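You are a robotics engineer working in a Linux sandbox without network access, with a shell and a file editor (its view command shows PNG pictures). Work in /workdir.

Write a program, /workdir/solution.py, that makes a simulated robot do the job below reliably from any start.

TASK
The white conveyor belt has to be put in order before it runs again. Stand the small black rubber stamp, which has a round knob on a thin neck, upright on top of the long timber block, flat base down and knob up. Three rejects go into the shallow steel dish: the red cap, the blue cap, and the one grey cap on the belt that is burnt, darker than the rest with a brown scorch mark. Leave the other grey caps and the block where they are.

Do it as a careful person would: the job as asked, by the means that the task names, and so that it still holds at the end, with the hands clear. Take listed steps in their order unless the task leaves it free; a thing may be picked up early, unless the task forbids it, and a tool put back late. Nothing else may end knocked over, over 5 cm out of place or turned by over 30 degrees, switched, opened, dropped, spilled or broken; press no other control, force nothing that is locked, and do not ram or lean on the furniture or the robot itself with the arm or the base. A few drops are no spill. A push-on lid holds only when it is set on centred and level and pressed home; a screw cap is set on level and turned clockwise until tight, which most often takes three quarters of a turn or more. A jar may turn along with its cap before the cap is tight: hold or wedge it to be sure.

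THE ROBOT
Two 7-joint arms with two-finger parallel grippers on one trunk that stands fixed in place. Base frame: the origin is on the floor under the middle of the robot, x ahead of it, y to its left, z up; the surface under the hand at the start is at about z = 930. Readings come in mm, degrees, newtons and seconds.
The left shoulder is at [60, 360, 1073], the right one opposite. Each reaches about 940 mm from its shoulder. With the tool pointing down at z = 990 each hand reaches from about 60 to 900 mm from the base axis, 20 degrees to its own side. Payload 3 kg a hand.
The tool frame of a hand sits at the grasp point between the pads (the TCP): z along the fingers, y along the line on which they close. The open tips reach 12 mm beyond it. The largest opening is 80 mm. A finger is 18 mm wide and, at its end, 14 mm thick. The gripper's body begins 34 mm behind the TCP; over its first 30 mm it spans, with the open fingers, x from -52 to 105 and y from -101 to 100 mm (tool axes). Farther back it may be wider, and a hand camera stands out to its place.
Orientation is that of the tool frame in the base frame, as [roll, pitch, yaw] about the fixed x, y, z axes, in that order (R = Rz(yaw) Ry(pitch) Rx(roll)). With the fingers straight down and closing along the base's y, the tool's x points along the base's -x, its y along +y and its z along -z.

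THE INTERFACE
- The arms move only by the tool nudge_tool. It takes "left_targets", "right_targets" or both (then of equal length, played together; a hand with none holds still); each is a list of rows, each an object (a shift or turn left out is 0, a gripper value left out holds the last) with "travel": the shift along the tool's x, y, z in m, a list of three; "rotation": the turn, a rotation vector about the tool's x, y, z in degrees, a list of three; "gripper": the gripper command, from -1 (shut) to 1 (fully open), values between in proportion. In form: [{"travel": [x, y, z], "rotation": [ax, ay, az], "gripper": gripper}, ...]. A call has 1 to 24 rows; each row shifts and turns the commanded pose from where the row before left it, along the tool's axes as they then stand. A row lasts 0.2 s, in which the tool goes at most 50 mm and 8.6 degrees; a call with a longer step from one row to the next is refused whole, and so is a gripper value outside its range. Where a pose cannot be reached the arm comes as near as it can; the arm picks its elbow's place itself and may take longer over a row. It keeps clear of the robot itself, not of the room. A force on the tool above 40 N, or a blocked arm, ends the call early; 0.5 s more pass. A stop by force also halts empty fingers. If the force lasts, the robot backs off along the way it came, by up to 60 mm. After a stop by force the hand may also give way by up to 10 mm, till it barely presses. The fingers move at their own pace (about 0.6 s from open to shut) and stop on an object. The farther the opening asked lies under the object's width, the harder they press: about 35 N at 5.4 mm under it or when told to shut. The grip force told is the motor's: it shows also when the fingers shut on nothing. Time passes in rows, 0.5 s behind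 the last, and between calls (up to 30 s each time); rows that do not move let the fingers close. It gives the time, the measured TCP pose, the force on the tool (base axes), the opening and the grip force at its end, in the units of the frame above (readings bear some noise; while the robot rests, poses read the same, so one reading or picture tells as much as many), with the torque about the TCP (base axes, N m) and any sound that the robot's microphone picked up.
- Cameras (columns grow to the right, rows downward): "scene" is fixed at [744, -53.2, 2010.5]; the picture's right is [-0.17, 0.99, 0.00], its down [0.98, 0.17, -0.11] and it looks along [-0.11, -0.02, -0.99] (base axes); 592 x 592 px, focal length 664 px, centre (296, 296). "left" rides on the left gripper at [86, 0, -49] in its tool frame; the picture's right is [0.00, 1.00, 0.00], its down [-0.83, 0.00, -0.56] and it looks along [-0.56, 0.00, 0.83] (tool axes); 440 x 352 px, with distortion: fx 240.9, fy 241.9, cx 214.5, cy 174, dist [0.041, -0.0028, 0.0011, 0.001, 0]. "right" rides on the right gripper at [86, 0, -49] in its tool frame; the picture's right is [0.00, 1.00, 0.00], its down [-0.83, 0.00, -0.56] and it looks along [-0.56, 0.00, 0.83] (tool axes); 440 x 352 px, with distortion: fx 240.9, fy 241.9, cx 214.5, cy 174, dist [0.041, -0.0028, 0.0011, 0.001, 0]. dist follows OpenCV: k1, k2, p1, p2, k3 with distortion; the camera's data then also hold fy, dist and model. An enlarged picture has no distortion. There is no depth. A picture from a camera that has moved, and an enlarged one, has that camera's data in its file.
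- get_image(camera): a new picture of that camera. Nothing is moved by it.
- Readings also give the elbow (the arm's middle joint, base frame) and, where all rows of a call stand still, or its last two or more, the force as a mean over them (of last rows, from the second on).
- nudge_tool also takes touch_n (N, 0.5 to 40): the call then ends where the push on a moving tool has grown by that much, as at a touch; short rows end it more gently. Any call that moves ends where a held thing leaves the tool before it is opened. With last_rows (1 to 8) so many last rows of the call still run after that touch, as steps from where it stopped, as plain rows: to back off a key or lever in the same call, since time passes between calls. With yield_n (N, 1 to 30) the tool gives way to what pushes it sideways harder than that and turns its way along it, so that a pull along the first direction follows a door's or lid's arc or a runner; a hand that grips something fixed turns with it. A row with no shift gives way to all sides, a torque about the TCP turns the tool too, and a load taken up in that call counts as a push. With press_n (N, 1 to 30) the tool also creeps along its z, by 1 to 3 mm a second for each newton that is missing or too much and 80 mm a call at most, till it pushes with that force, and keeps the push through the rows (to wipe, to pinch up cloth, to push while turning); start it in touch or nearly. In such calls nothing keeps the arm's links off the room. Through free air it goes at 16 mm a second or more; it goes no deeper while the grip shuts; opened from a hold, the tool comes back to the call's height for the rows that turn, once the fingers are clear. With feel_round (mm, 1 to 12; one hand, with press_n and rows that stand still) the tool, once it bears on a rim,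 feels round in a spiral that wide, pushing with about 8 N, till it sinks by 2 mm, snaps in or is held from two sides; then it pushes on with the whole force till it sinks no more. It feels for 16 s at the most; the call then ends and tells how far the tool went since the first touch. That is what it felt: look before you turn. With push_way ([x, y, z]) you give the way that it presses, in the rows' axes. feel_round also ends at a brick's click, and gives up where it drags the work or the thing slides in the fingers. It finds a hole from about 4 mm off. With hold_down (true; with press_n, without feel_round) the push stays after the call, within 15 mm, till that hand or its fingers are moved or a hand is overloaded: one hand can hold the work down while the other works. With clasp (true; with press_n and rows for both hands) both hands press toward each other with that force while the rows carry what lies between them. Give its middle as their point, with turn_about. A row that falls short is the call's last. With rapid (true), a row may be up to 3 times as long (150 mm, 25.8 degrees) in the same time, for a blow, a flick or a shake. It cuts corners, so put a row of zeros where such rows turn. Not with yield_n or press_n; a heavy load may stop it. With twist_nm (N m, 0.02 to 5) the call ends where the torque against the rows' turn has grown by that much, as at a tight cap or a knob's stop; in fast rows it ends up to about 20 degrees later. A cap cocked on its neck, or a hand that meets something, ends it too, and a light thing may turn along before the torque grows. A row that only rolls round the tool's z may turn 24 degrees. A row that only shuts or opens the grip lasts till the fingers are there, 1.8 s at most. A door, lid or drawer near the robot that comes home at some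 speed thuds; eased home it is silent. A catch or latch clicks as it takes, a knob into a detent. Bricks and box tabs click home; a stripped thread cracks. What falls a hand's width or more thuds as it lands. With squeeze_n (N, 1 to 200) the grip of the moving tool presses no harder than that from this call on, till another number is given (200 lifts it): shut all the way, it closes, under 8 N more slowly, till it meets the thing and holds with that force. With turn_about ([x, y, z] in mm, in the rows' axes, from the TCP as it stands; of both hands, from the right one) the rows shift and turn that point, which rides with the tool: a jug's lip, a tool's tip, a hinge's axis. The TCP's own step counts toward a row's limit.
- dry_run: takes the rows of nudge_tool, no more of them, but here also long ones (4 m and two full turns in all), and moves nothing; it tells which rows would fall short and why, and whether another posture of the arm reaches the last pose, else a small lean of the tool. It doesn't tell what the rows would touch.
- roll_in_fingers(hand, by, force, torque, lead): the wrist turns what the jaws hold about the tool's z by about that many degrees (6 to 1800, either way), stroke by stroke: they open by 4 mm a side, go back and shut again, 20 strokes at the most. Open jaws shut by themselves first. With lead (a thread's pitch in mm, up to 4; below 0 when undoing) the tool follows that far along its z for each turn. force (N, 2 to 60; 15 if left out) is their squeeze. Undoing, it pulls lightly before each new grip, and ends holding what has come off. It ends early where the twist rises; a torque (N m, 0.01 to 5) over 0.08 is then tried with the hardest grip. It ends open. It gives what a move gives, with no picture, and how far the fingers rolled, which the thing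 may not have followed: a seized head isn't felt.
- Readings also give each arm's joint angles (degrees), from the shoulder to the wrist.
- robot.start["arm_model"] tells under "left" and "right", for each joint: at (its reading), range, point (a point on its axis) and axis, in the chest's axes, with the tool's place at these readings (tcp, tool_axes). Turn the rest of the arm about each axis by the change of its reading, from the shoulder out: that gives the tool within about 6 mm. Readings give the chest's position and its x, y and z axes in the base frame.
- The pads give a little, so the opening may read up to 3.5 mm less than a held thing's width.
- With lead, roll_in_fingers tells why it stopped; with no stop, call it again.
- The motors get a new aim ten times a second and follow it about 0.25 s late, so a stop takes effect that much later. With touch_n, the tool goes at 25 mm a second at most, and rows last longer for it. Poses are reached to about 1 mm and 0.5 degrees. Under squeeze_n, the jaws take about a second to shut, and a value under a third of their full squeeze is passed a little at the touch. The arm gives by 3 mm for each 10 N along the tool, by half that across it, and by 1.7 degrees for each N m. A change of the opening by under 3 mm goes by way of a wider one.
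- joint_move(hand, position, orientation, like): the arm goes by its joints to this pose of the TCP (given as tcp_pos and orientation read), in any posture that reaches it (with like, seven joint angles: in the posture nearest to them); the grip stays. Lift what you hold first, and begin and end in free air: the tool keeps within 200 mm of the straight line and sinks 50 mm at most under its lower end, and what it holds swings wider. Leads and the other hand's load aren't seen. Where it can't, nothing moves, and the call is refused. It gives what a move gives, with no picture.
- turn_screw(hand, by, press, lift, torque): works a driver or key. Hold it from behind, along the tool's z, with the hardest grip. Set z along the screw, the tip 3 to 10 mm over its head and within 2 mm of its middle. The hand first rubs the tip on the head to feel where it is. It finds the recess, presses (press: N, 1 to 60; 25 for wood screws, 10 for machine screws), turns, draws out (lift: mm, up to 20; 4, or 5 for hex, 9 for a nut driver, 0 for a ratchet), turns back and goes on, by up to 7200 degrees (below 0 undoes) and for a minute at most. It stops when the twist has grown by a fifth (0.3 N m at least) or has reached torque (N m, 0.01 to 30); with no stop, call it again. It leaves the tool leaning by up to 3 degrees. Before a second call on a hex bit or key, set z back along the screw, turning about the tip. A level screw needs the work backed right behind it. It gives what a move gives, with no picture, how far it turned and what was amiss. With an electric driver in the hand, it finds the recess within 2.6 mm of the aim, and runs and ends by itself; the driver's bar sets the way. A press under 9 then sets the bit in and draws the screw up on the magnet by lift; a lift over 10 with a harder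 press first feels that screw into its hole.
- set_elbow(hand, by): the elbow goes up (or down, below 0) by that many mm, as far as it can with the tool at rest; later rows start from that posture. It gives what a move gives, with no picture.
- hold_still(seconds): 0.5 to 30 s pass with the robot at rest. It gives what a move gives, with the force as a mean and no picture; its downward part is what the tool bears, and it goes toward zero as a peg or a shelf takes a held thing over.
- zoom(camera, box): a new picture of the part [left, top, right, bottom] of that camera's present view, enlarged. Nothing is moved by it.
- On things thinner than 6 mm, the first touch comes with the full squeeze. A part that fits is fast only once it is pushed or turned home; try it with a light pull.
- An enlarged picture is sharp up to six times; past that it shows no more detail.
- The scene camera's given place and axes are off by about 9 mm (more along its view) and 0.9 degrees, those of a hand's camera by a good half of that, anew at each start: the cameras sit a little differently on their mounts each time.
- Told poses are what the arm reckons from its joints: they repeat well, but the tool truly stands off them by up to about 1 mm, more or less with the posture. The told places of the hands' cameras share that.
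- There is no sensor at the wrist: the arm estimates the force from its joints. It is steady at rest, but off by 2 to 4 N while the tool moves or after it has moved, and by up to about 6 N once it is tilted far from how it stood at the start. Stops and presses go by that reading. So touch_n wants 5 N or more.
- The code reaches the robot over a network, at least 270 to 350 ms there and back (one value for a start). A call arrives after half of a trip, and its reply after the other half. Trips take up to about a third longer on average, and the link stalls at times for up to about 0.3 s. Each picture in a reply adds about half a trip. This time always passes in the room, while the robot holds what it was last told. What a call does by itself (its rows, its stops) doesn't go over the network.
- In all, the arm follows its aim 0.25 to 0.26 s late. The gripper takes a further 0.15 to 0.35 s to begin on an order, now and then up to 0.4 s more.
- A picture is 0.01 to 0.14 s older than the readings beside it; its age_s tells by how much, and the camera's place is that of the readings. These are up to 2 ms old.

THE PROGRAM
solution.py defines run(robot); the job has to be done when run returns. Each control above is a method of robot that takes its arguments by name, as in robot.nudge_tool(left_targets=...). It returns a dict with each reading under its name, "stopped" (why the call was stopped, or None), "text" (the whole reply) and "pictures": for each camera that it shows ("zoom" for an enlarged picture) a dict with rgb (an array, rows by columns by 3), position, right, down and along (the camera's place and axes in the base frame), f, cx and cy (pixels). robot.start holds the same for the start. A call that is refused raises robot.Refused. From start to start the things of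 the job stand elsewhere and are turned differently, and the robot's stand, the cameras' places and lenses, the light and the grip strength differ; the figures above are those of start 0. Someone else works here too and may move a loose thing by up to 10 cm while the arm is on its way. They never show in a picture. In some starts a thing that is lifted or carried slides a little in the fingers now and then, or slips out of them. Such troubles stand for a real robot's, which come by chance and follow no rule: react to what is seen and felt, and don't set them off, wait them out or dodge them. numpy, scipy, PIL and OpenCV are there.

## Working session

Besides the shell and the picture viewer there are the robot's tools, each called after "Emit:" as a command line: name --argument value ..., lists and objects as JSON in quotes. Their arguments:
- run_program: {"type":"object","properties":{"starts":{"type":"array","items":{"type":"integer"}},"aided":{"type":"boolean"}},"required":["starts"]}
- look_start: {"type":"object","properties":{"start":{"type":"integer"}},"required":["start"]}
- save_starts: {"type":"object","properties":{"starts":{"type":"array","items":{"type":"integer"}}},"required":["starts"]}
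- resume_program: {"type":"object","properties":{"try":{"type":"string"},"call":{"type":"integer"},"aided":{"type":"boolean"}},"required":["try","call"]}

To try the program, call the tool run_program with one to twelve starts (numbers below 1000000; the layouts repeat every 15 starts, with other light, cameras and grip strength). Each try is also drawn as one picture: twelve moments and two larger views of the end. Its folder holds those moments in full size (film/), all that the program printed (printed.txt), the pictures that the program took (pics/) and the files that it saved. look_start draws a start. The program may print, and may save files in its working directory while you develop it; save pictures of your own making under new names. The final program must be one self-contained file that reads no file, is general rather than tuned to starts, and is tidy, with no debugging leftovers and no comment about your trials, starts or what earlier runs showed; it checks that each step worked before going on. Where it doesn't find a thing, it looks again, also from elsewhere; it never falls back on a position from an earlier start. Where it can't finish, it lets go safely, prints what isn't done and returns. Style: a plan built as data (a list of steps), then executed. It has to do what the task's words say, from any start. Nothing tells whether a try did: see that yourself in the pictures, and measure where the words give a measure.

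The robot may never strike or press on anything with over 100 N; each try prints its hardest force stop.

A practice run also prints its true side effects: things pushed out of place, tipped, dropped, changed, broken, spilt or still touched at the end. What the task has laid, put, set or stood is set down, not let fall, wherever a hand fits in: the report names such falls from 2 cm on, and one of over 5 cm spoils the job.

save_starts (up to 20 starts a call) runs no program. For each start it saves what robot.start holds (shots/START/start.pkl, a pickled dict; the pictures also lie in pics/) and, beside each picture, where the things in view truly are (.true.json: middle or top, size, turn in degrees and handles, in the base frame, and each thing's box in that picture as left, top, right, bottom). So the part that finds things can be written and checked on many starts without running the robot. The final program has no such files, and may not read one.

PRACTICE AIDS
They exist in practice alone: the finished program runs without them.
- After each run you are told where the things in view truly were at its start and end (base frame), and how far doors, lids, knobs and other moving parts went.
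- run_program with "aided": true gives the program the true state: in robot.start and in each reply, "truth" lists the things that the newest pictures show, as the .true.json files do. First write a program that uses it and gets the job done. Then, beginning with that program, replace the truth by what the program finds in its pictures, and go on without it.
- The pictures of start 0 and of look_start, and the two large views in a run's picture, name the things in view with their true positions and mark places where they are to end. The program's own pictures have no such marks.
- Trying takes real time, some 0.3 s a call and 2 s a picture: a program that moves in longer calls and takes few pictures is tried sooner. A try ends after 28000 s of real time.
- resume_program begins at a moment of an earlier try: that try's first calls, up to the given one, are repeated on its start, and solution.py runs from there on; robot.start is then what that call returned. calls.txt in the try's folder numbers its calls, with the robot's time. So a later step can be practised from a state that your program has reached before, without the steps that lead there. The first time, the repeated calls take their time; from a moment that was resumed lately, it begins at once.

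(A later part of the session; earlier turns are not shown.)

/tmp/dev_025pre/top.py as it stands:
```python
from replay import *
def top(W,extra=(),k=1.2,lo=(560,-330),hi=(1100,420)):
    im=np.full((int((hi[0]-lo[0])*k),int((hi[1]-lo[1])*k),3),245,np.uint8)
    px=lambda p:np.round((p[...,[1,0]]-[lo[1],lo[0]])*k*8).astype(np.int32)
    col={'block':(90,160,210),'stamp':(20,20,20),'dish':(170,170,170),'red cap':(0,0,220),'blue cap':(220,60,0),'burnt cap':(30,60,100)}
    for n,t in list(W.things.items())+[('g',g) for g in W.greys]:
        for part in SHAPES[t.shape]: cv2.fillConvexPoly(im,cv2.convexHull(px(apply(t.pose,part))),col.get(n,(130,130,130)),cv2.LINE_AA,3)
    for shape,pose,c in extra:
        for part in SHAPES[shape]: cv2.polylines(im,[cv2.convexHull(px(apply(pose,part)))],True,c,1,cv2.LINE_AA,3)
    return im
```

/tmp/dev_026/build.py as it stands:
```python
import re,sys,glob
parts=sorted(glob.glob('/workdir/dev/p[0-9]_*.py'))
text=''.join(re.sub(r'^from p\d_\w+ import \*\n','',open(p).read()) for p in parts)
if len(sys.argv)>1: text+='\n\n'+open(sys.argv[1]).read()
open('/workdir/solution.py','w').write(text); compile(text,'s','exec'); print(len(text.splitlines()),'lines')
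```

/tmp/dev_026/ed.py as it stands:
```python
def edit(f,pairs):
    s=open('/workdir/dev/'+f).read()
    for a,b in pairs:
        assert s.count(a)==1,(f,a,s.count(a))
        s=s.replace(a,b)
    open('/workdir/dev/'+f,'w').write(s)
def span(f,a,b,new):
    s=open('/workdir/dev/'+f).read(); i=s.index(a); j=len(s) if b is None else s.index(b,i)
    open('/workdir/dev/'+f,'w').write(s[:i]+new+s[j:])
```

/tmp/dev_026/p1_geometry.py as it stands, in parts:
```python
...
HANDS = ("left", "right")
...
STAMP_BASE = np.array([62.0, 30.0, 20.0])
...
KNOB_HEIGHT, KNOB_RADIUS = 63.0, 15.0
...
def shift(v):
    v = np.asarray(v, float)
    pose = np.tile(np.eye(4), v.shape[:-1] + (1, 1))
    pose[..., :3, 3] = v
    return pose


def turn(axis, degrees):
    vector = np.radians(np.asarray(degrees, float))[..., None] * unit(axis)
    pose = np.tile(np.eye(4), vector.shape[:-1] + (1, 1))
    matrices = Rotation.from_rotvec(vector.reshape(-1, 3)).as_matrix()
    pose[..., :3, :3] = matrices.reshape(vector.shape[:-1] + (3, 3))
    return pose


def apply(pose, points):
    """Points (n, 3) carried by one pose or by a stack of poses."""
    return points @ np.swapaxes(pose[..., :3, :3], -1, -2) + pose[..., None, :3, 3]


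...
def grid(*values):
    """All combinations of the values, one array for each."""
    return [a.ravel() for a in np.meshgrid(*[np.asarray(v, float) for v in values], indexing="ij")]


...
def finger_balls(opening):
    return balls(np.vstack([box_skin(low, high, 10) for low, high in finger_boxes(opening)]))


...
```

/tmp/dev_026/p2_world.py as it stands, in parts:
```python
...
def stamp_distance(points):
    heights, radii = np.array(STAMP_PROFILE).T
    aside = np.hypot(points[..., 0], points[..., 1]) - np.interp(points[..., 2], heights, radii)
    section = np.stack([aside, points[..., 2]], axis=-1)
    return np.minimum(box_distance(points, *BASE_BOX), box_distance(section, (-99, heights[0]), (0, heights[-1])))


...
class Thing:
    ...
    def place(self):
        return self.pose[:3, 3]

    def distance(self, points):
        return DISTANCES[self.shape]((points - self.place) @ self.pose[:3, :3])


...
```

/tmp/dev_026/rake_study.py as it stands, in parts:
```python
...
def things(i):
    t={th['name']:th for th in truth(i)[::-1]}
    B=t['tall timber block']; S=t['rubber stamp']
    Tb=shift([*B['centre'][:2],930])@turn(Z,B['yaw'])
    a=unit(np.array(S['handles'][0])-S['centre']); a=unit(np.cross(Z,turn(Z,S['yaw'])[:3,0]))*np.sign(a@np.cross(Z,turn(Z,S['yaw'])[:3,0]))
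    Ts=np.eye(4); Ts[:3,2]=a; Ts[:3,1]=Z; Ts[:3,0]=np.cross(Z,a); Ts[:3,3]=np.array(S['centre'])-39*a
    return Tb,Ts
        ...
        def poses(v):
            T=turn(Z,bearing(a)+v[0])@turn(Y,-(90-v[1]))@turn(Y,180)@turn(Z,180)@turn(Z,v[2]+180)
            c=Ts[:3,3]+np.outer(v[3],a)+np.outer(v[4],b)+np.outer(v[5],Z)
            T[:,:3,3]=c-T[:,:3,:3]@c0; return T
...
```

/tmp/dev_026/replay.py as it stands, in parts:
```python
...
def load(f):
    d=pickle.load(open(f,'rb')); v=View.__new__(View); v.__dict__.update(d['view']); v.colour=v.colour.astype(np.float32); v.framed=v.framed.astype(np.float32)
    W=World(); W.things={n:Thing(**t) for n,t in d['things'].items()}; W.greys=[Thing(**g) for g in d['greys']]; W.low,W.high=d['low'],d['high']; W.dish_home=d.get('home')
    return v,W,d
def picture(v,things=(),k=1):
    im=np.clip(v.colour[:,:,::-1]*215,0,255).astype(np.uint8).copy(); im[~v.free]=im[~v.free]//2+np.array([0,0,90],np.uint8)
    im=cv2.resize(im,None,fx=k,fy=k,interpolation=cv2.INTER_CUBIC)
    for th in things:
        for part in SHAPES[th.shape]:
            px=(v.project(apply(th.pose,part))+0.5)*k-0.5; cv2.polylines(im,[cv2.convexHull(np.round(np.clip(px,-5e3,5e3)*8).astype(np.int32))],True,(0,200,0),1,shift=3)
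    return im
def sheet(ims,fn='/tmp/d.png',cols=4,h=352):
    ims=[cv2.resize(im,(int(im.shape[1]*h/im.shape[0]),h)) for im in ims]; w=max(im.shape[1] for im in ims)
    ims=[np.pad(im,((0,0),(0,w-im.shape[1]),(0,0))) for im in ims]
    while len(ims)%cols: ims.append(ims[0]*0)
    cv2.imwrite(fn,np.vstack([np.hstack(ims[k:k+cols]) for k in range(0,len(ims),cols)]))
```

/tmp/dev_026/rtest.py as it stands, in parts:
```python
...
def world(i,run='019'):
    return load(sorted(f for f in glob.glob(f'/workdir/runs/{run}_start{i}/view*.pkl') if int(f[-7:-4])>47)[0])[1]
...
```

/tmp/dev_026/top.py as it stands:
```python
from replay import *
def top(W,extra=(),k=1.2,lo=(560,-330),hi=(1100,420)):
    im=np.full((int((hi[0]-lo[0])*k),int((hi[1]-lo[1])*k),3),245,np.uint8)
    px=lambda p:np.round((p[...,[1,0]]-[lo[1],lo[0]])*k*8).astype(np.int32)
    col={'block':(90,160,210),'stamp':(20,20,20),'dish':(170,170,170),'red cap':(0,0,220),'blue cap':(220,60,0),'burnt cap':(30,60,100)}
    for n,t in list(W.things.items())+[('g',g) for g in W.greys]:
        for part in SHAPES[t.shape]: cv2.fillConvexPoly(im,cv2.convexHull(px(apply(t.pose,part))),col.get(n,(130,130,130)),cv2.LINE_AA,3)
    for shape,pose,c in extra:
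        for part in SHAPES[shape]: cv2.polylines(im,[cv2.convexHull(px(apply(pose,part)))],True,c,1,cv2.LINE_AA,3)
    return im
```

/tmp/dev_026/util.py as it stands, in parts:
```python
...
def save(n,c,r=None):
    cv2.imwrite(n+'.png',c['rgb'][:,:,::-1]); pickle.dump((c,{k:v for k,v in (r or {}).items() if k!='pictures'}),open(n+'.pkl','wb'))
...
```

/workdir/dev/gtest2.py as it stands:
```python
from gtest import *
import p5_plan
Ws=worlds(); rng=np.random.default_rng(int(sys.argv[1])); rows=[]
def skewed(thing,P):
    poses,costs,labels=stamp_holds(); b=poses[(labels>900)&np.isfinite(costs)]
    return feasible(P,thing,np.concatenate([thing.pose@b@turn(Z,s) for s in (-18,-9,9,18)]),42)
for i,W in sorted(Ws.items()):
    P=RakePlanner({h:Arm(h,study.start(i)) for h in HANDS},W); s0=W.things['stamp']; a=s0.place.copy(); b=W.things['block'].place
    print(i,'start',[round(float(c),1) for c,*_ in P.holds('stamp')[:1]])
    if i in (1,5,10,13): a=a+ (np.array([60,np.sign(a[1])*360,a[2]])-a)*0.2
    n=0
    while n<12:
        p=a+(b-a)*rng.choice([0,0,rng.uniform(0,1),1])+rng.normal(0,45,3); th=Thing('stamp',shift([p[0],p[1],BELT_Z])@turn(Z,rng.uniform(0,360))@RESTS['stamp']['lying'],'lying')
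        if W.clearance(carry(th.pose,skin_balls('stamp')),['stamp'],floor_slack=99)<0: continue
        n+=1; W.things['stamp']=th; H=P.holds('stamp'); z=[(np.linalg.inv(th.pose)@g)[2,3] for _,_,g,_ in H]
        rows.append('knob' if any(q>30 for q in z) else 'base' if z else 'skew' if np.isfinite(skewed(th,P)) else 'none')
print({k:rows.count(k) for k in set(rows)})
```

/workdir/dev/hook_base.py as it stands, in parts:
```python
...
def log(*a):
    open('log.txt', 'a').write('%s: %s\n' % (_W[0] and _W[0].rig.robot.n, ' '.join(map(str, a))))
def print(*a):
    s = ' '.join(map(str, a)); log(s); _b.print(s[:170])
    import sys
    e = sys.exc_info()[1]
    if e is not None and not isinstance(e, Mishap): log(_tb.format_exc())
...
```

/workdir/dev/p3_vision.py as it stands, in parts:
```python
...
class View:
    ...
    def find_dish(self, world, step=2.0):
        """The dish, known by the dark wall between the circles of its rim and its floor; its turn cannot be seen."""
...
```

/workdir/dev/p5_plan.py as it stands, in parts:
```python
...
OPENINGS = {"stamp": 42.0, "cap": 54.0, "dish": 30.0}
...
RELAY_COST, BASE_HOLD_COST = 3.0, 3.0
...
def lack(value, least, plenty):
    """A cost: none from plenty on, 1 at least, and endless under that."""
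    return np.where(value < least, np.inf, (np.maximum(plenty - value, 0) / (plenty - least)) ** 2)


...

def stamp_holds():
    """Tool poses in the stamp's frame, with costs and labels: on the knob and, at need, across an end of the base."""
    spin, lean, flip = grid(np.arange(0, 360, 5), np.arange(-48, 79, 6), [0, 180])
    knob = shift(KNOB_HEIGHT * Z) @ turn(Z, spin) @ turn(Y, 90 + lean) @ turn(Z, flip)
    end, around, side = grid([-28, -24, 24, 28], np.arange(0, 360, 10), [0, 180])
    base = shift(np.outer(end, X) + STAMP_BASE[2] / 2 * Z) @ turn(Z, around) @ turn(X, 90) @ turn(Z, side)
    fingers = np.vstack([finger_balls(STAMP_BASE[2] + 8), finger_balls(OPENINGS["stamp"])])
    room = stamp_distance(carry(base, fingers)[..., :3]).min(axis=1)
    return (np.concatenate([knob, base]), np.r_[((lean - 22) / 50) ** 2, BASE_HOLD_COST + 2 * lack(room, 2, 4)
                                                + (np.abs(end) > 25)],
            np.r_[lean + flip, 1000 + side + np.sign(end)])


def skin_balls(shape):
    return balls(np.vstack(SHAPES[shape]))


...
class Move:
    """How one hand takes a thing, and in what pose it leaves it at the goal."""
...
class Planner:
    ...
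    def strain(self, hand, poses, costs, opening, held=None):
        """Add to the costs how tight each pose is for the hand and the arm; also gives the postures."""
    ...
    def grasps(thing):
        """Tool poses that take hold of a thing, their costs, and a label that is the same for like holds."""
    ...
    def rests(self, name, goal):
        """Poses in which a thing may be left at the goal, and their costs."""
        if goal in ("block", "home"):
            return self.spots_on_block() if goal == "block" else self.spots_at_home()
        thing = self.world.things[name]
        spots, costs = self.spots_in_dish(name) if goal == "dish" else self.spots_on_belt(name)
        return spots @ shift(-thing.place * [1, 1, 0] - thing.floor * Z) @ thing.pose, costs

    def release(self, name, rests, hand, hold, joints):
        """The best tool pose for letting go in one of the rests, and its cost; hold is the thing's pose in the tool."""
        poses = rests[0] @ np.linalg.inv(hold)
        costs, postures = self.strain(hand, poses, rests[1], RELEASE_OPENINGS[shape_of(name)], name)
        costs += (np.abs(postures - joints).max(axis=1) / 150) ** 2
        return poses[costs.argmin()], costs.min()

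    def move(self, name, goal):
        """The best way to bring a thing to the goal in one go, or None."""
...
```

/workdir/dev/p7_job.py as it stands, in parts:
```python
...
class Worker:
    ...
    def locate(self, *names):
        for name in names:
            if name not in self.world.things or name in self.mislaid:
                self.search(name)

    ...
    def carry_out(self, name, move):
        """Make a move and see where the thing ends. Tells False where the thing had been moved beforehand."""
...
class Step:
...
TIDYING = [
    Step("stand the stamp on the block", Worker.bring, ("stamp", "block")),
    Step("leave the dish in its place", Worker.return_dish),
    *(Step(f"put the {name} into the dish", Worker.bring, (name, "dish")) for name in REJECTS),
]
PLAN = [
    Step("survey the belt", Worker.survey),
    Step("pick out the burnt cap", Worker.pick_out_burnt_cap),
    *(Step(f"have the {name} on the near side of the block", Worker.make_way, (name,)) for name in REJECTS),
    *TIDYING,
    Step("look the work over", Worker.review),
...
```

```bash
cd /workdir/dev; cat /tmp/tr.py; ./py /tmp/tr.py 027_start179 left 153 172; echo; ./py /tmp/tr.py 027_start178 left 94 143; grep -E "^ *(156|169) " ../runs/027_start179/calls.txt | cut -c1-300; grep "stopped in row 6" ../runs/027_start179/log.txt
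```

```text
import pickle,sys,numpy as np
np.set_printoptions(precision=1,suppress=True,linewidth=220)
tr=pickle.load(open('/workdir/runs/%s/trace.pkl'%sys.argv[1],'rb'))
h=sys.argv[2];a,b=int(sys.argv[3]),int(sys.argv[4])
for n,name,r in tr:
    if a<=n<=b:
        print(n,name[:5],np.array(r[h+'_tcp_pos']),np.array(r[h+'_orientation']),'w',r[h+'_width'],'F',np.array(r[h+'_contact_force']),'J',np.array(r[h+'_joint angles']).round(), 'elb',np.array(r[h+'_elbow']).round(), r['stopped'])
153 nudge [ 803.2  327.3 1012.1] [179.8 -19.9 -10.9] w 41.4 F [0.2 1.5 1.1] J [  -2.   28.    5.   94.    2.   38. -190.] elb [ 283.  361. 1312.] None
155 nudge [817.3 325.1 976.1] [179.8 -20.  -10.6] w 41.4 F [0.2 0.6 1.5] J [   0.   33.    3.   91.    3.   36. -191.] elb [ 302.  356. 1292.] None
156 nudge [826.8 324.6 952.4] [-179.9  -20.   -10.6] w 41.4 F [ 0.2 -0.3  0.8] J [   0.   37.    3.   89.    2.   34. -190.] elb [ 315.  356. 1276.] stopped in row 7 (left hand): the force on the tool changed by as much as was asked; the commanded pose now lies on the row's line, as far along as the tool got
157 nudge [825.4 324.6 953.6] [-179.9  -20.1  -10.6] w 61.6 F [0.3 0.6 1.3] J [   0.   37.    3.   90.    2.   34. -190.] elb [ 314.  356. 1278.] None
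158 nudge [815.9 326.6 981.4] [-179.9  -20.1  -10.6] w 61.6 F [-0.5  0.3 -0.5] J [  -0.   33.    3.   92.    2.   36. -190.] elb [ 300.  357. 1294.] None
159 nudge [ 800.8  328.8 1019.3] [-179.9  -20.1  -10.6] w 61.6 F [ 0.1 -0.1  0.9] J [  -1.   27.    4.   94.    2.   38. -190.] elb [ 279.  359. 1316.] None
161 nudge [ 844.   310.4 1170.4] [180.  -23.9   0.1] w 61.6 F [-1.4  0.2  1. ] J [   3.   30.    1.   70.   -3.   57. -175.] elb [ 289.  346. 1306.] None
163 nudge [ 844.4  310.  1170.5] [-180.   -24.1    0. ] w 41.4 F [-1.1 -0.1  1.7] J [   3.   30.    1.   70.   -3.   56. -175.] elb [ 289.  346. 1306.] None
164 nudge [ 844.3  309.9 1174.6] [-180.   -24.1    0. ] w 41.4 F [-1.2  0.7 -0.6] J [   3.   30.    1.   69.   -3.   57. -175.] elb [ 289.  346. 1306.] None
165 joint [ 806.1  329.1 1173.9] [-179.9  -20.2  -12.5] w 41.4 F [0.8 0.2 0.1] J [  -2.   23.    5.   78.    2.   59. -191.] elb [ 261.  361. 1331.] None
166 nudge [ 805.   329.6 1013.1] [180.  -19.9 -12.5] w 41.4 F [-0.8  1.   0.4] J [  -1.   29.    4.   93.    3.   39. -193.] elb [ 284.  360. 1311.] None
168 nudge [820.2 325.5 975.1] [180.  -19.9 -12.5] w 41.4 F [-0.1  0.2  1.1] J [  -1.   34.    4.   90.    2.   36. -192.] elb [ 305.  359. 1289.] None
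169 nudge [829.4 324.2 944.8] [180.  -19.8 -12.5] w 41.4 F [0.2 0.2 1.1] J [  -1.   38.    4.   88.    2.   34. -192.] elb [ 320.  359. 1271.] stopped in row 6 (left hand): the force on the tool passed its limit at 40 N (the readings are from after the stop); the commanded pose is now the measured one
170 nudge [829.4 324.3 945. ] [180.  -19.9 -12.5] w 61.6 F [0.  0.2 1.3] J [  -1.   38.    4.   88.    2.   34. -192.] elb [ 320.  359. 1271.] None
171 nudge [819.1 326.4 973.4] [180.  -19.9 -12.4] w 61.6 F [-0.4  0.3  1. ] J [  -2.   34.    4.   91.    2.   36. -192.] elb [ 305.  361. 1289.] None
172 nudge [ 806.4  329.9 1011.3] [180.  -19.9 -12.5] w 61.6 F [-0.7 -0.7  0.7] J [  -2.   29.    5.   93.    2.   39. -192.] elb [ 286.  363. 1309.] None

94 joint [ 847.1  277.7 1174.2] [ 180.    19.9 -159.1] w 41.9 F [-0.7 -0.4  0.2] J [11. 38. -5. 54. -6. 71. 30.] elb [ 316.  318. 1272.] None
95 nudge [ 856.7  274.7 1013. ] [ 179.9   19.9 -159.2] w 41.9 F [-0.8  0.6  0.3] J [12. 41. -6. 72. -8. 50. 33.] elb [ 326.  314. 1257.] None
97 nudge [869.1 281.8 975.6] [-179.7   20.  -158.1] w 41.9 F [-0.2  0.2  0.1] J [11. 46. -6. 70. -7. 47. 33.] elb [ 340.  315. 1234.] None
98 nudge [876.5 283.9 954.8] [-179.7   20.4 -158. ] w 42.0 F [-1.2 -0.6  0.6] J [11. 49. -6. 68. -7. 46. 34.] elb [ 348.  315. 1220.] stopped in row 7 (left hand): the force on the tool changed by as much as was asked; the commanded pose now lies on the row's line, as far along as the tool got
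99 nudge [876.4 283.9 954.4] [ 179.8   20.2 -158.2] w 61.9 F [-1.  -0.5  0.2] J [11. 49. -6. 67. -7. 47. 34.] elb [ 349.  314. 1218.] None
100 nudge [866.1 280.4 982.5] [ 179.7   20.2 -158.2] w 61.9 F [-0.2 -1.2  0.5] J [11. 45. -6. 70. -8. 48. 34.] elb [ 337.  313. 1239.] None
101 nudge [ 854.6  273.7 1020.8] [ 179.8   20.2 -158.2] w 61.9 F [-1.  -0.5  0.4] J [12. 40. -6. 72. -8. 50. 34.] elb [ 323.  312. 1261.] None
102 nudge [ 844.4  275.6 1173.3] [ 179.8   20.1 -158.2] w 61.9 F [-0.8  0.2  0.2] J [12. 37. -6. 55. -7. 70. 31.] elb [ 312.  316. 1275.] None
103 joint [ 736.2  302.9 1214.3] [ 179.9    6.  -179.9] w 61.9 F [-0.2  0.9 -0.2] J [ 6. 19. -1. 73. -0. 82.  5.] elb [ 242.  343. 1344.] None
105 nudge [ 736.2  302.9 1214.4] [ 179.9    6.  -179.8] w 41.9 F [-0.3  0.8 -0.6] J [ 6. 19. -1. 73. -0. 82.  5.] elb [ 242.  343. 1344.] None
106 joint [ 842.1  278.3 1175.1] [-179.9   20.1 -159. ] w 41.9 F [-0.6 -0.4  0.2] J [11. 36. -5. 57. -7. 69. 30.] elb [ 308.  318. 1281.] None
107 nudge [ 858.1  276.7 1011.3] [ 180.   20. -159.] w 41.9 F [-0.7  0.1  0.3] J [11. 42. -6. 72. -8. 50. 33.] elb [ 327.  314. 1255.] None
109 nudge [870.9 280.6 976.1] [ 180.    19.9 -157.2] w 41.9 F [-2.  -0.7 -0.1] J [11. 47. -6. 68. -7. 48. 34.] elb [ 342.  313. 1230.] None
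110 nudge [878.3 284.3 953.8] [-179.8   20.1 -157.5] w 41.9 F [-1.9 -0.2  1.2] J [11. 50. -6. 66. -7. 47. 34.] elb [ 350.  314. 1215.] stopped in row 7 (left hand): the force on the tool changed by as much as was asked; the commanded pose now lies on the row's line, as far along as the tool got
111 nudge [877.6 283.4 953.9] [-179.9   20.1 -157.5] w 61.9 F [-1.1 -0.2  1.2] J [11. 50. -6. 67. -7. 47. 34.] elb [ 350.  314. 1216.] None
112 nudge [868.  279.3 981.6] [-179.9   20.1 -157.5] w 61.9 F [-1.4 -0.5 -0.1] J [11. 45. -6. 70. -7. 48. 34.] elb [ 339.  313. 1236.] None
113 nudge [ 855.4  274.4 1019.4] [-179.9   20.1 -157.5] w 61.9 F [-0.3 -0.9 -0.3] J [12. 41. -6. 72. -8. 50. 34.] elb [ 324.  312. 1260.] None
114 nudge [ 846.1  275.1 1173.9] [-179.9   20.  -157.5] w 61.9 F [-1.   0.3  0.3] J [12. 38. -6. 54. -6. 71. 31.] elb [ 315.  315. 1273.] None
115 joint [ 739.2  302.6 1212.5] [-179.9    5.9 -179.9] w 61.9 F [-0.5  1.1  0.2] J [ 6. 20. -1. 72. -0. 82.  5.] elb [ 245.  343. 1342.] None
117 nudge [ 738.3  303.4 1213.7] [-179.9    5.9 -179.9] w 41.9 F [-1.   0.5  0.3] J [ 6. 20. -1. 72. -0. 82.  5.] elb [ 244.  343. 1342.] None
118 joint [ 767.8  298.9 1203.8] [172.8   5.9 140.4] w 41.9 F [-1.   0.7 -0.2] J [  6.  24.  -1.  68.  -2.  79. -33.] elb [ 263.  339. 1328.] None
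119 joint [ 794.9  293.4 1195.7] [167.4  -1.3 101.6] w 41.9 F [ 0.1 -0.7  0.5] J [  6.  28.   0.  64.  -5.  76. -71.] elb [ 282.  335. 1312.] None
120 joint [ 820.6  287.  1184.9] [169.1 -12.2  62.7] w 41.9 F [-0.9 -0.2  0.4] J [   7.   33.    0.   60.   -8.   73. -110.] elb [ 298.  330. 1294.] None
121 joint [ 845.1  277.8 1173.8] [-179.9  -20.    21.6] w 41.9 F [-1.4 -0.2  0.7] J [   9.   37.   -1.   55.  -10.   71. -149.] elb [ 314.  322. 1275.] None
122 nudge [ 860.1  276.1 1014. ] [180.  -20.2  22.3] w 41.9 F [-0.9 -0.5  1.1] J [   8.   42.   -1.   71.  -12.   51. -144.] elb [ 329.  322. 1254.] None
124 nudge [871.1 280.6 973.8] [-180.   -20.    23.1] w 41.9 F [-1.1  0.9  0.7] J [   8.   47.   -1.   68.  -12.   49. -143.] elb [ 344.  322. 1230.] None
125 nudge [880.5 283.6 953. ] [179.9 -20.   23.1] w 41.9 F [-0.6 -0.2  0. ] J [   7.   50.   -1.   65.  -12.   48. -143.] elb [ 354.  323. 1211.] stopped in row 6 (left hand): the force on the tool changed by as much as was asked; the commanded pose now lies on the row's line, as far along as the tool got
126 nudge [879.5 284.  953.1] [-180.   -20.    23.1] w 61.9 F [-0.8 -0.9 -0.1] J [   7.   50.   -1.   65.  -12.   48. -143.] elb [ 353.  323. 1213.] None
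127 nudge [869.7 279.4 981.2] [-180.  -20.   23.] w 61.9 F [-0.2 -0.9  0.7] J [   8.   46.   -1.   68.  -13.   49. -143.] elb [ 342.  323. 1234.] None
128 nudge [ 857.6  274.7 1019.1] [-180.  -20.   23.] w 61.9 F [-0.5 -1.6  0. ] J [   8.   41.   -0.   71.  -13.   51. -143.] elb [ 327.  323. 1257.] None
129 nudge [ 843.5  276.6 1174.4] [-180.   -19.9   23. ] w 61.9 F [-0.4 -1.2 -0.9] J [   8.   37.    1.   55.  -12.   71. -146.] elb [ 313.  324. 1276.] None
130 joint [ 819.8  284.3 1184.9] [169.3 -12.6  63.7] w 61.9 F [-0.8 -0.2 -0.4] J [   7.   33.    1.   59.   -9.   74. -108.] elb [ 298.  329. 1294.] None
131 joint [ 794.8  291.6 1195.2] [167.4  -1.8 101.9] w 61.9 F [ 0.2  0.6 -0.5] J [  6.  29.   1.  63.  -6.  77. -71.] elb [ 283.  334. 1311.] None
132 joint [ 767.5  298.2 1204.5] [172.8   5.5 140.7] w 61.9 F [-0.9  1.1 -0.5] J [  6.  24.   0.  68.  -3.  80. -33.] elb [ 265.  339. 1327.] None
133 joint [ 739.4  302.6 1213.3] [-179.7    5.8 -179.8] w 61.9 F [-0.2  0.2  0.8] J [ 8. 20. -4. 72.  1. 82.  4.] elb [ 246.  340. 1341.] None
135 nudge [ 739.6  302.8 1213.3] [-179.8    5.8 -180. ] w 41.9 F [-0.1  0.5  0.6] J [ 8. 20. -4. 72.  1. 82.  4.] elb [ 246.  340. 1341.] None
136 joint [ 817.3  265.2 1186. ] [-156.6   -7.2 -131.2] w 41.9 F [-1.4  1.5  0. ] J [-3. 32.  8. 62. 16. 72. 51.] elb [ 298.  360. 1297.] None
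137 joint [ 887.3  291.6 1180.1] [-165.5  -47.   -77.5] w 41.9 F [-2.4  1.8 -2.7] J [-13.  44.  20.  53.  31.  61.  98.] elb [ 335.  396. 1246.] None
138 nudge [897.9 289.8 999.7] [-165.3  -46.9  -77.8] w 41.9 F [-2.9  1.4 -2.2] J [-14.  52.  22.  65.  36.  46.  83.] elb [ 354.  403. 1209.] None
140 nudge [912.4 265.3 972.6] [-165.1  -47.2  -76.3] w 41.9 F [-2.   1.2 -2.1] J [-11.  57.  21.  60.  36.  43.  85.] elb [ 366.  388. 1183.] None
141 nudge [925.5 248.4 957.4] [-165.2  -46.7  -76.4] w 41.9 F [-4.   1.9  2.3] J [-8. 62. 20. 52. 34. 44. 88.] elb [ 377.  374. 1151.] None
142 nudge [925.6 248.  957.4] [-165.2  -46.9  -76.4] w 28.3 F [-1.8  1.5  3.6] J [-8. 62. 20. 52. 34. 44. 88.] elb [ 377.  374. 1151.] None
143 nudge [925.2 245.6 978.7] [-165.1  -47.2  -76.6] w 28.3 F [-2.1  0.6 -3.8] J [-8. 61. 20. 52. 34. 45. 89.] elb [ 374.  374. 1160.] None
156 378.0 s nudge_tool
169 400.7 s nudge_tool
169: Trying to stand the stamp on the block: the left hand cannot go on: stopped in row 6 (left hand): the force on the tool passed its limit at 40 N (the readings are from after the stop); the commanded pose is now the measured one
```

```bash
cd /workdir/runs; ls 027_start179/pics | sed -n 1,400p | grep -v json | tr '\n' ' ' | cut -c1-1500; echo; sed -n 150,172p 027_start179/calls.txt; ls 027_start179/film 027_start178/film
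```

```text
000_left.png 000_right.png 000_scene.png 006_scene.png 011_left.png 014_left.png 018_left.png 022_left.png 026_left.png 036_right.png 040_right.png 044_right.png 047_right.png 051_right.png 058_scene.png 059_zoom.png 065_left.png 079_left.png 089_left.png 106_left.png 113_left.png 132_right.png 142_left.png 175_scene.png 183_left.png 191_left.png 197_left.png 206_left.png 213_left.png 228_left.png 235_left.png 244_scene.png 250_left.png 253_left.png 261_right.png 271_right.png 279_right.png 287_right.png 296_right.png 303_right.png 309_right.png 318_right.png 325_right.png 329_scene.png 330_zoom.png 331_zoom.png 332_zoom.png 333_zoom.png 334_zoom.png 

150 365.8 s joint_move
151 367.7 s joint_move
152 369.6 s joint_move
153 371.4 s nudge_tool
154 371.6 s get_image
155 375.6 s nudge_tool
156 378.0 s nudge_tool
157 380.0 s nudge_tool
158 382.2 s nudge_tool
159 383.6 s nudge_tool
160 383.9 s dry_run
161 385.7 s nudge_tool
162 386.0 s get_image
163 390.3 s nudge_tool
164 391.3 s nudge_tool
165 392.6 s joint_move
166 394.2 s nudge_tool
167 394.5 s get_image
168 398.4 s nudge_tool
169 400.7 s nudge_tool
170 402.5 s nudge_tool
171 404.4 s nudge_tool
172 405.8 s nudge_tool
027_start178/film:
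00_0s.png
01_20s.png
02_46s.png
03_100s.png
04_150s.png
05_189s.png
06_211s.png
07_264s.png
08_330s.png
09_401s.png
10_495s.png
11_578s.png

027_start179/film:
00_0s.png
01_21s.png
02_47s.png
03_102s.png
04_124s.png
05_183s.png
06_215s.png
07_296s.png
08_349s.png
09_439s.png
10_524s.png
11_618s.png
```

```bash
cd /workdir; cat > solution.py <<'EOF'
import numpy as np
from PIL import Image
def run(robot):
    for k in range(9):
        r = robot.nudge_tool(left_targets=[{"travel": [0, 0, 0.016 if k == 0 else 0.002]}, {}, {}, {}], touch_n=15)
        print(k, r["left_tcp_pos"], r["left_contact_force"], r["left_torque"], r["left_width"], (r["stopped"] or "")[:40])
        if k in (2, 5) or r["stopped"] or k == 8:
            Image.fromarray(robot.zoom(camera="left", box=[100, 130, 340, 322])["pictures"]["zoom"]["rgb"]).save("probe%d.png" % k)
        if r["stopped"]: break
EOF
```

```text
(no output)
```

Emit:
resume_program --try "027_start179" --call 155

```text
start 179: the program ran to its end; ended at 392 s after 12 calls; force stops 0; side effects: none; picture: runs/028_start179/film.png
truly, at the start (base frame, mm): rubber stamp middle [850.0, 287.0, 945.0], turned -169.0 degrees; tall timber block middle [868.0, 192.0, 975.0], turned -169.0 degrees; moulded cap middle [741.0, 68.0, 941.0], turned 38.0 degrees; steel parts dish middle [762.0, -271.0, 951.0], turned 55.0 degrees; moulded cap middle [796.0, 349.0, 941.0], turned -19.0 degrees; burnt cap middle [917.0, -233.0, 942.0], turned 150.0 degrees
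truly, at the end (base frame, mm): rubber stamp middle [858.0, 347.0, 945.0], turned 168.0 degrees; tall timber block middle [868.0, 192.0, 975.0], turned -169.0 degrees; moulded cap middle [741.0, 68.0, 941.0], turned 38.0 degrees; steel parts dish middle [757.0, -271.0, 951.0], turned 65.0 degrees; moulded cap middle [671.0, -51.0, 941.0], turned -78.0 degrees; burnt cap middle [917.0, -233.0, 942.0], turned 150.0 degrees; catch tray middle [985.0, 590.0, 831.0], turned -90.0 degrees; moulded cap middle [1047.0, 680.0, 815.0], turned -162.0 degrees
truly, parts that move: conveyor power switch turns from 0 (shut) to 90 (open) degrees: 0 at the start, 0 to 0 on the way, 0 at the end; belt stop button slides from 0 (shut) to 4 (open) mm: -0 at the start, -0 to -0 on the way, -0 at the end; belt start button slides from 0 (shut) to 4 (open) mm: -0 at the start, -0 to -0 on the way, -0 at the end; belt jog button slides from 0 (shut) to 4 (open) mm: -0 at the start, -0 to -0 on the way, -0 at the end; belt speed dial turns from 0 (shut) to 120 (open) degrees: 0 at the start, 0 to 0 on the way, 0 at the end; belt direction switch turns from 0 (shut) to 90 (open) degrees: 0 at the start, 0 to 0 on the way, 0 at the end; conveyor emergency stop slides from 0 (shut) to 8 (open) mm: 0 at the start, 0 to 0 on the way, 0 at the end
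0 [823.1, 324.7, 960.1] [-0.1, 1.0, 1.1] [-0.34, -0.02, 0.11] 41.4 
1 [823.2, 324.7, 959.1] [-0.4, 0.5, 1.8] [-0.32, -0.07, 0.1] 41.4 
2 [824.3, 324.7, 957.0] [0.4, 0.3, 0.7] [-0.25, -0.14, 0.11] 41.4 
3 [824.8, 324.5, 954.4] [0.1, 1.1, 0.4] [-0.43, -0.15, 0.02] 41.4 
4 [825.4, 324.5, 952.6] [-0.1, 1.6, 0.8] [-0.45, -0.13, 0.16] 41.4 
5 [826.7, 323.7, 950.4] [-0.7, 0.3, 1.4] [-0.26, -0.09, 0.02] 41.4 
6 [826.8, 323.7, 949.4] [-0.8, 0.4, 1.1] [-0.21, -0.19, 0.02] 41.4 
7 [827.9, 323.7, 947.5] [0.3, 0.3, 1.3] [-0.27, -0.1, 0.12] 41.4 
8 [827.7, 323.8, 945.2] [-0.5, 0.7, 0.9] [-0.3, -0.17, 0.06] 41.4
```

```bash
cd /workdir/runs/028_start179; ls; python3 -c "
from PIL import Image
ims=[Image.open('probe%d.png'%k) for k in (2,5,8)]; w,h=ims[0].size; o=Image.new('RGB',(3*w,h))
for i,m in enumerate(ims): o.paste(m,(i*w,0))
o.save('/tmp/d.png'); print(o.size)"
```

```text
calls.txt
film
film.png
pics
printed.txt
probe2.png
probe5.png
probe8.png
solution.py
(1320, 351)
```

View /tmp/d.png

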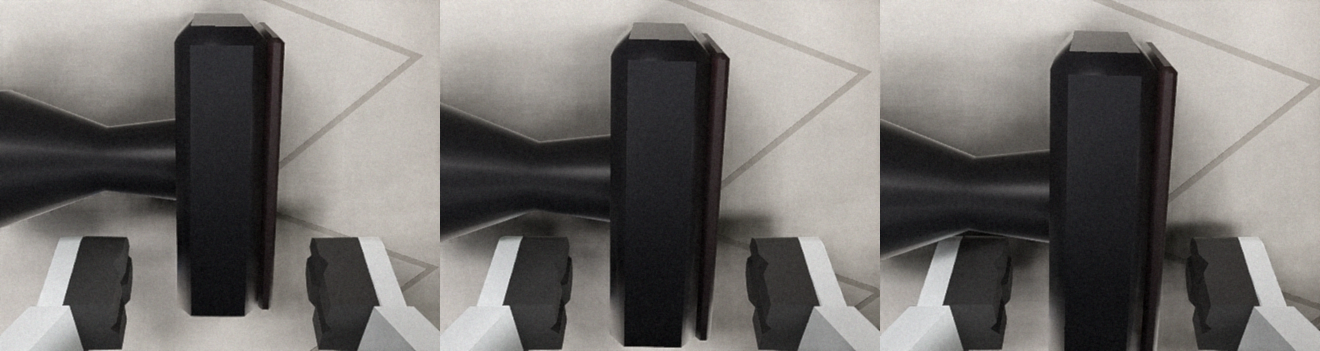

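```bash
cd /workdir/dev; cat > /tmp/e.py <<'EOF'
from ed import edit,span
span('p5_plan.py','def stamp_holds():','def skin_balls','''def stamp_holds():
    """Tool poses in the stamp's frame, with costs and labels: on the knob and, at need, across an end of the base."""
    spin, lean, flip = grid(np.arange(0, 360, 5), np.arange(-48, 79, 6), [0, 180])
    knob = shift(KNOB_HEIGHT * Z) @ turn(Z, spin) @ turn(Y, 90 + lean) @ turn(Z, flip)
    end, around, side = grid([-31, -28, 28, 31], np.arange(0, 360, 10), [0, 180])
    base = shift(np.outer(end, X) + STAMP_BASE[2] / 2 * Z) @ turn(Z, around) @ turn(X, 90) @ turn(Z, side)
    room = stamp_distance(apply(base, finger_balls(OPENINGS["stamp"])[:, :3])).min(axis=1)
    base_costs = BASE_HOLD_COST + 2 * lack(room, 6, 9) + (np.abs(end) - 28) / 3
    costs, labels = np.r_[((lean - 22) / 50) ** 2, base_costs], np.r_[lean + flip, 1000 + side + np.sign(end)]
    return np.concatenate([knob, base]), costs, labels


''')
EOF
./py /tmp/e.py; ./py -c "
from p7_job import *
np.set_printoptions(linewidth=220)
p,c,l=stamp_holds(); b=l>900
print(np.round(c[b].reshape(4,36,2)[2:,18:,0],1)); print(p[b].reshape(4,36,2,4,4)[2,18:,0,:3,2].round(2)[[0,4,9,14]])"
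OMP_NUM_THREADS=1 ./py gtest2.py 1 | tail -1
cp hook.py hook_base.py; cat >> hook_base.py <<'EOF'
def _drill(self):
    P = self.planner; rng = np.random.default_rng(int(self.world.things['block'].place[0] * 10))
    self.locate('stamp')
    if self.world.things['block'].distance(self.world.things['stamp'].place[None])[0] < 60:
        self.carry_out('stamp', P.move('stamp', 'belt'))
    th = self.world.things['stamp']; poses, costs, labels = P.grasps(th)
    ok = np.flatnonzero((labels > 900) & np.isfinite(costs)); rng.shuffle(ok)
    for k in ok:
        for hand in HANDS:
            c, j = P.strain(hand, poses[k][None], costs[k][None], 42, 'stamp')
            if c[0] < 10:
                hold = np.linalg.inv(poses[k]) @ th.pose
                rel, more = P.release('stamp', P.rests('stamp', 'belt'), hand, hold, j[0])
                if np.isfinite(more):
                    g = np.linalg.inv(hold); log('FORCED base hold', g[:3, 3].round(), (g[:3, 2] * 100).round())
                    self.carry_out('stamp', Move(hand, 'belt', poses[k], rel @ hold, c[0])); log('  expected', (rel @ hold)[:3, 3]); return
PLAN[1:] = [Step('drill', _drill)] * 6 + [TIDYING[0]]
EOF
python3 build.py hook_base.py
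```

```text
[[4.  3.1 3.7 inf inf inf inf inf inf inf inf inf inf inf inf inf 3.7 3.1]
 [4.  4.  4.  4.3 5.4 inf inf 4.9 4.  4.  4.  4.9 inf inf 5.4 4.3 4.  4. ]]
[[ 0.    1.    0.  ]
 [-0.64  0.77  0.  ]
 [-1.    0.    0.  ]
 [-0.64 -0.77  0.  ]]
{'skew': 9, 'knob': 108, 'base': 42, 'none': 21}
2076 lines
```

Emit:
run_program --starts '[0,3,7,12]'

```text
start 0: the program ran to its end; ended at 361 s after 170 calls; force stops 0; side effects: none; picture: runs/029_start0/film.png
truly, at the start (base frame, mm): rubber stamp middle [769.0, 129.0, 945.0], turned -171.0 degrees; tall timber block middle [785.0, 34.0, 975.0], turned -171.0 degrees; moulded cap middle [697.0, -118.0, 941.0], turned 37.0 degrees; steel parts dish middle [472.0, -367.0, 951.0], turned 146.0 degrees; moulded cap middle [548.0, 214.0, 941.0], turned -95.0 degrees; burnt cap middle [717.0, -283.0, 942.0], turned 150.0 degrees; moulded cap middle [713.0, -377.0, 942.0], turned 170.0 degrees
truly, at the end (base frame, mm): rubber stamp middle [785.0, 35.0, 1059.0], turned 9.0 degrees; tall timber block middle [785.0, 34.0, 975.0], turned -171.0 degrees; moulded cap middle [697.0, -118.0, 941.0], turned 37.0 degrees; steel parts dish middle [472.0, -367.0, 951.0], turned 146.0 degrees; moulded cap middle [548.0, 214.0, 941.0], turned -95.0 degrees; burnt cap middle [717.0, -283.0, 942.0], turned 150.0 degrees; moulded cap middle [933.0, -176.0, 942.0], turned 110.0 degrees; moulded cap middle [819.0, -262.0, 942.0], turned 85.0 degrees; moulded cap middle [1045.0, -174.0, 942.0], turned 160.0 degrees; moulded cap middle [935.0, -266.0, 942.0], turned 95.0 degrees
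truly, parts that move: conveyor emergency stop slides from 0 (shut) to 8 (open) mm: 0 at the start, 0 to 0 on the way, 0 at the end
All done.

start 3: the program ran to its end; ended at 362 s after 180 calls; force stops 0; side effects: none; picture: runs/029_start3/film.png
truly, at the start (base frame, mm): rubber stamp middle [758.0, -36.0, 945.0], turned -62.0 degrees; tall timber block middle [843.0, 10.0, 975.0], turned -62.0 degrees; moulded cap middle [567.0, -153.0, 941.0], turned -78.0 degrees; steel parts dish middle [510.0, -337.0, 951.0], turned -50.0 degrees; moulded cap middle [475.0, 155.0, 941.0], turned -75.0 degrees; burnt cap middle [717.0, -283.0, 942.0], turned 150.0 degrees; moulded cap middle [713.0, -377.0, 942.0], turned 170.0 degrees
truly, at the end (base frame, mm): rubber stamp middle [829.0, 36.0, 1059.0], turned 99.0 degrees; tall timber block middle [843.0, 10.0, 975.0], turned -62.0 degrees; moulded cap middle [567.0, -153.0, 941.0], turned -78.0 degrees; steel parts dish middle [510.0, -337.0, 951.0], turned -50.0 degrees; moulded cap middle [475.0, 155.0, 941.0], turned -75.0 degrees; burnt cap middle [717.0, -283.0, 942.0], turned 150.0 degrees; moulded cap middle [933.0, -176.0, 942.0], turned 110.0 degrees; moulded cap middle [819.0, -262.0, 942.0], turned 85.0 degrees; moulded cap middle [935.0, -265.0, 942.0], turned 95.0 degrees; moulded cap middle [1045.0, -174.0, 942.0], turned 160.0 degrees; moulded cap middle [820.0, -368.0, 942.0], turned 125.0 degrees; moulded cap middle [937.0, -334.0, 942.0], turned 105.0 degrees; moulded cap middle [713.0, -377.0, 942.0], turned 170.0 degrees; moulded cap middle [1047.0, -262.0, 942.0], turned 80.0 degrees
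truly, parts that move: conveyor emergency stop slides from 0 (shut) to 8 (open) mm: 0 at the start, 0 to 0 on the way, 0 at the end
All done.

start 7: the program ran to its end; ended at 373 s after 194 calls; force stops 0; side effects: none; picture: runs/029_start7/film.png
truly, at the start (base frame, mm): rubber stamp middle [820.0, 272.0, 945.0], turned -118.0 degrees; tall timber block middle [905.0, 226.0, 975.0], turned -118.0 degrees; moulded cap middle [605.0, 103.0, 941.0], turned -72.0 degrees; steel parts dish middle [682.0, -361.0, 951.0], turned -159.0 degrees; moulded cap middle [685.0, 144.0, 941.0], turned -87.0 degrees; burnt cap middle [867.0, -233.0, 942.0], turned 150.0 degrees; conveyor emergency stop middle [301.0, -202.0, 870.0], slid to 0.0 (shut 0.0, open 8.0)
truly, at the end (base frame, mm): rubber stamp middle [901.0, 225.0, 1059.0], turned 100.0 degrees; tall timber block middle [905.0, 226.0, 975.0], turned -118.0 degrees; moulded cap middle [605.0, 103.0, 941.0], turned -72.0 degrees; steel parts dish middle [682.0, -361.0, 951.0], turned -159.0 degrees; burnt cap middle [867.0, -233.0, 942.0], turned 150.0 degrees; moulded cap middle [1083.0, -127.0, 942.0], turned 110.0 degrees
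truly, parts that move: conveyor emergency stop slides from 0 (shut) to 8 (open) mm: 0 at the start, 0 to 0 on the way, 0 at the end; belt speed dial turns from 0 (shut) to 120 (open) degrees: 0 at the start, 0 to 0 on the way, 0 at the end; belt direction switch turns from 0 (shut) to 90 (open) degrees: 0 at the start, 0 to 0 on the way, 0 at the end; conveyor power switch turns from 0 (shut) to 90 (open) degrees: 0 at the start, 0 to 0 on the way, 0 at the end
Trying to stand the stamp on the block: the stamp has slid in the fingers
All done.

start 12: the program ran to its end; ended at 395 s after 203 calls; force stops 0; side effects: none; picture: runs/029_start12/film.png
truly, at the start (base frame, mm): rubber stamp middle [810.0, -32.0, 945.0], turned -18.0 degrees; tall timber block middle [840.0, 60.0, 975.0], turned -18.0 degrees; moulded cap middle [494.0, -204.0, 941.0], turned 161.0 degrees; steel parts dish middle [480.0, -404.0, 951.0], turned 8.0 degrees; moulded cap middle [740.0, 191.0, 941.0], turned -56.0 degrees; burnt cap middle [717.0, -283.0, 942.0], turned 150.0 degrees; moulded cap middle [713.0, -377.0, 942.0], turned 170.0 degrees
truly, at the end (base frame, mm): rubber stamp middle [837.0, 61.0, 1059.0], turned -8.0 degrees; tall timber block middle [840.0, 60.0, 975.0], turned -18.0 degrees; moulded cap middle [494.0, -204.0, 941.0], turned 161.0 degrees; steel parts dish middle [480.0, -404.0, 951.0], turned 8.0 degrees; moulded cap middle [740.0, 191.0, 941.0], turned -56.0 degrees; burnt cap middle [717.0, -283.0, 942.0], turned 150.0 degrees; moulded cap middle [933.0, -176.0, 942.0], turned 110.0 degrees; moulded cap middle [819.0, -262.0, 942.0], turned 85.0 degrees; moulded cap middle [1045.0, -174.0, 942.0], turned 160.0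 degrees; moulded cap middle [935.0, -265.0, 942.0], turned 95.0 degrees
Trying to drill: the right hand has lost what it held
Trying to stand the stamp on the block: the left hand has lost what it held
All done.
```

```bash
cd /workdir/runs; for s in 0 3 7 12; do echo == $s; grep -E "FORCED|held|let go|Trying|expected" 029_start$s/log.txt | cut -d: -f2- | cut -c1-70 | tr '\n' '|' | sed 's/| FORCED base hold/\n/g; s/  */ /g'; echo; done; cd ../dev; grep -n "" ../runs/029_start7/log.txt | tail -18 | cut -c1-120
```

```text
== 0
 held 29.3| let go stamp [ 0.2 -0.2 0.7] 29.3
 [31. 2. 10.] [-64. -77. 0.]| held 19.4| let go stamp [ 1. -0.9 -0.4] 19.4| expected [570. 0. 945.]
 [31. 2. 10.] [-64. -77. 0.]| held 19.6| let go stamp [ 0.5 0.4 -0.4] 19.6| expected [570. -0. 945.]
 [31. 2. 10.] [-64. -77. 0.]| held 19.6| let go stamp [ 0.1 0.3 -0.2] 19.6| expected [570. 0. 945.]
 [31. 2. 10.] [-64. -77. 0.]| held 19.6| let go stamp [ 0.1 -0.3 -0. ] 19.6| expected [570. 0. 945.]
 [31. 2. 10.] [-64. -77. 0.]| held 19.6| let go stamp [ 0.5 -0.6 0.5] 19.6| expected [570. -0. 945.]| held 28.6| let go stamp [-0.4 0. 0.9] 28.6|
== 3
 held 29.2| let go stamp [ 0.2 -0.2 -0.5] 29.2
 [-28. 1. 10.] [ 17. -98. 0.]| held 19.6| let go stamp [ 0.2 -0.3 0.2] 19.6| expected [570. 0. 945.]
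 [-28. 1. 10.] [ 17. -98. 0.]| held 19.6| let go stamp [ 0.3 0.2 -0.3] 19.6| expected [570. 0. 945.]
 [-28. 1. 10.] [ 17. -98. 0.]| held 19.6| let go stamp [0.5 0.2 0. ] 19.6| expected [570. 0. 945.]
 [-28. 1. 10.] [ 17. -98. 0.]| held 19.6| let go stamp [ 0.1 -0.4 0.3] 19.6| expected [570. 0. 945.]
 [-28. 1. 10.] [ 17. -98. 0.]| held 19.6| let go stamp [0.5 0.3 3.8] 19.6| expected [570. -0. 945.]
 [-28. 1. 10.] [ 17. -98. 0.]| held 19.6| let go stamp [-0.4 0.2 0.3] 19.6| expected [570. 0. 945.]| held 29.0| let go stamp [-0.8 0.2 1.9] 29.0|
== 7
 held 28.7| let go stamp [ 0.8 -0.5 -0.1] 28.7
 [31. 2. 10.] [ 34. -94. 0.]| held 19.5| let go stamp [0.5 0. 0. ] 19.5| expected [620. 0. 945.]
 [31. 2. 10.] [ 34. -94. 0.]| held 19.5| let go stamp [-0.3 0. -1.2] 19.5| expected [620. -0. 945.]
 [31. 2. 10.] [ 34. -94. 0.]| held 19.5| let go stamp [ 0.2 -0.3 0. ] 19.5| expected [620. -0. 945.]
 [31. 2. 10.] [ 34. -94. 0.]| held 19.5| let go stamp [ 0.6 -0.7 -0.5] 19.5| expected [620. -0. 945.]
 [31. 2. 10.] [ 34. -94. 0.]| held 19.5| let go stamp [-0.4 -0.3 0. ] 19.5| expected [620. 0. 945.]
 [31. 2. 10.] [ 34. -94. 0.]| held 19.5| let go stamp [ 0.1 0.6 -0.4] 19.5| expected [620. -0. 945.]| Trying to stand the stamp on the block: the stamp has slid in the fin| held 28.7| let go stamp [1. 0.4 6. ] 28.7|
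== 12
 held 28.9| Trying to drill: the right hand has lost what it held
 [31. 2. 10.] [ 34. -94. 0.]| held 19.8| let go stamp [-0.3 -1.2 -0. ] 19.4| expected [570. 0. 945.]
 [31. 2. 10.] [ 34. -94. 0.]| held 19.8| let go stamp [ 0.4 -0.5 -0.2] 19.4| expected [570. -0. 945.]
 [31. 2. 10.] [ 34. -94. 0.]| held 19.8| let go stamp [ 0.5 -0.4 -0.1] 19.8| expected [570. -0. 945.]
 [31. 2. 10.] [ 34. -94. 0.]| held 19.8| let go stamp [0.4 0.3 0.8] 19.8| expected [570. -0. 945.]
 [31. 2. 10.] [ 34. -94. 0.]| held 19.4| let go stamp [0.2 1.1 1.1] 19.4| expected [570. 0. 945.]
 [31. 2. 10.] [ 34. -94. 0.]| held 19.8| let go stamp [-0.1 -0.2 -0.4] 19.8| expected [570. 0. 945.]| held 28.9| Trying to stand the stamp on the block: the left hand has lost what i| held 28.9| let go stamp [-0.4 -0.6 -3.1] 28.9|
41:137: FORCED base hold [31.  2. 10.] [ 34. -94.   0.]
42:137: take stamp left belt 5.4
43:140:   spot stamp left [619  -1 945] lyin 0.91
44:144:   held 19.5
45:147:   let go stamp [ 0.1  0.6 -0.4] 19.5
46:151:   spot stamp left [620   0 945] lyin 0.91
47:151:   expected [620.  -0. 945.]
48:151: take stamp left block 2.0
49:157:   spot stamp left [620   2 945] lyin 0.94
50:161: Trying to stand the stamp on the block: the stamp has slid in the fingers
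51:172:   spot stamp left [614   3 945] lyin 0.99
52:172: take stamp left block 1.9
53:179:   spot stamp left [614   5 945] lyin 0.85
54:183:   held 28.7
55:190:   let go stamp [1.  0.4 6. ] 28.7
56:194:   spot stamp left [ 903  226 1020] stan 1.00
57:194: All done.
58:194: real 503 s
```

```bash
cd /workdir/dev; cat > v_tmp.py <<'EOF'
from top import *
import p3_vision,re
p3_vision.LEAST_DISH=p3_vision.LEAST_DISH_AGAIN=-1
ims=[]
for f in ('027_start165/view114','027_start165/view115','027_start176/view108','027_start176/view109'):
    v,W,d=load('/workdir/runs/%s.pkl'%f); s=v.find_dish(W); print(f,s[0].place,s[0].quality,W.things['dish'].place); ims.append(picture(v,[W.things['dish']]))
sheet(ims,cols=4)
import subprocess
print(subprocess.run("grep -l 'is not seen where' /workdir/runs/02[0-9]_start*/log.txt; cat /workdir/runs/02[4-7]_start*/log.txt | grep -c 'cap.*dish [0-9]'; cat /workdir/runs/02[4-7]_start*/log.txt | grep -cE 'spot dish (left|right) -'",shell=True,capture_output=True,text=True).stdout)
EOF
./py v_tmp.py
```

```text
027_start165/view114 [ 481.2 -360.7  930. ] 0.2976517677307129 [ 471.1 -367.6  930. ]
027_start165/view115 [ 399.9 -734.9  930. ] 0.22408705949783325 [ 471.1 -367.6  930. ]
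027_start176/view108 [556.  -79.6 930. ] 0.22657456994056702 [539.  -70.4 930. ]
027_start176/view109 [ 973.2 -104.3  930. ] 0.16841818392276764 [539.  -70.4 930. ]
/workdir/runs/023_start35/log.txt
/workdir/runs/023_start43/log.txt
/workdir/runs/023_start46/log.txt
/workdir/runs/026_start158/log.txt
/workdir/runs/026_start159/log.txt
/workdir/runs/027_start165/log.txt
/workdir/runs/027_start176/log.txt
151
4
```

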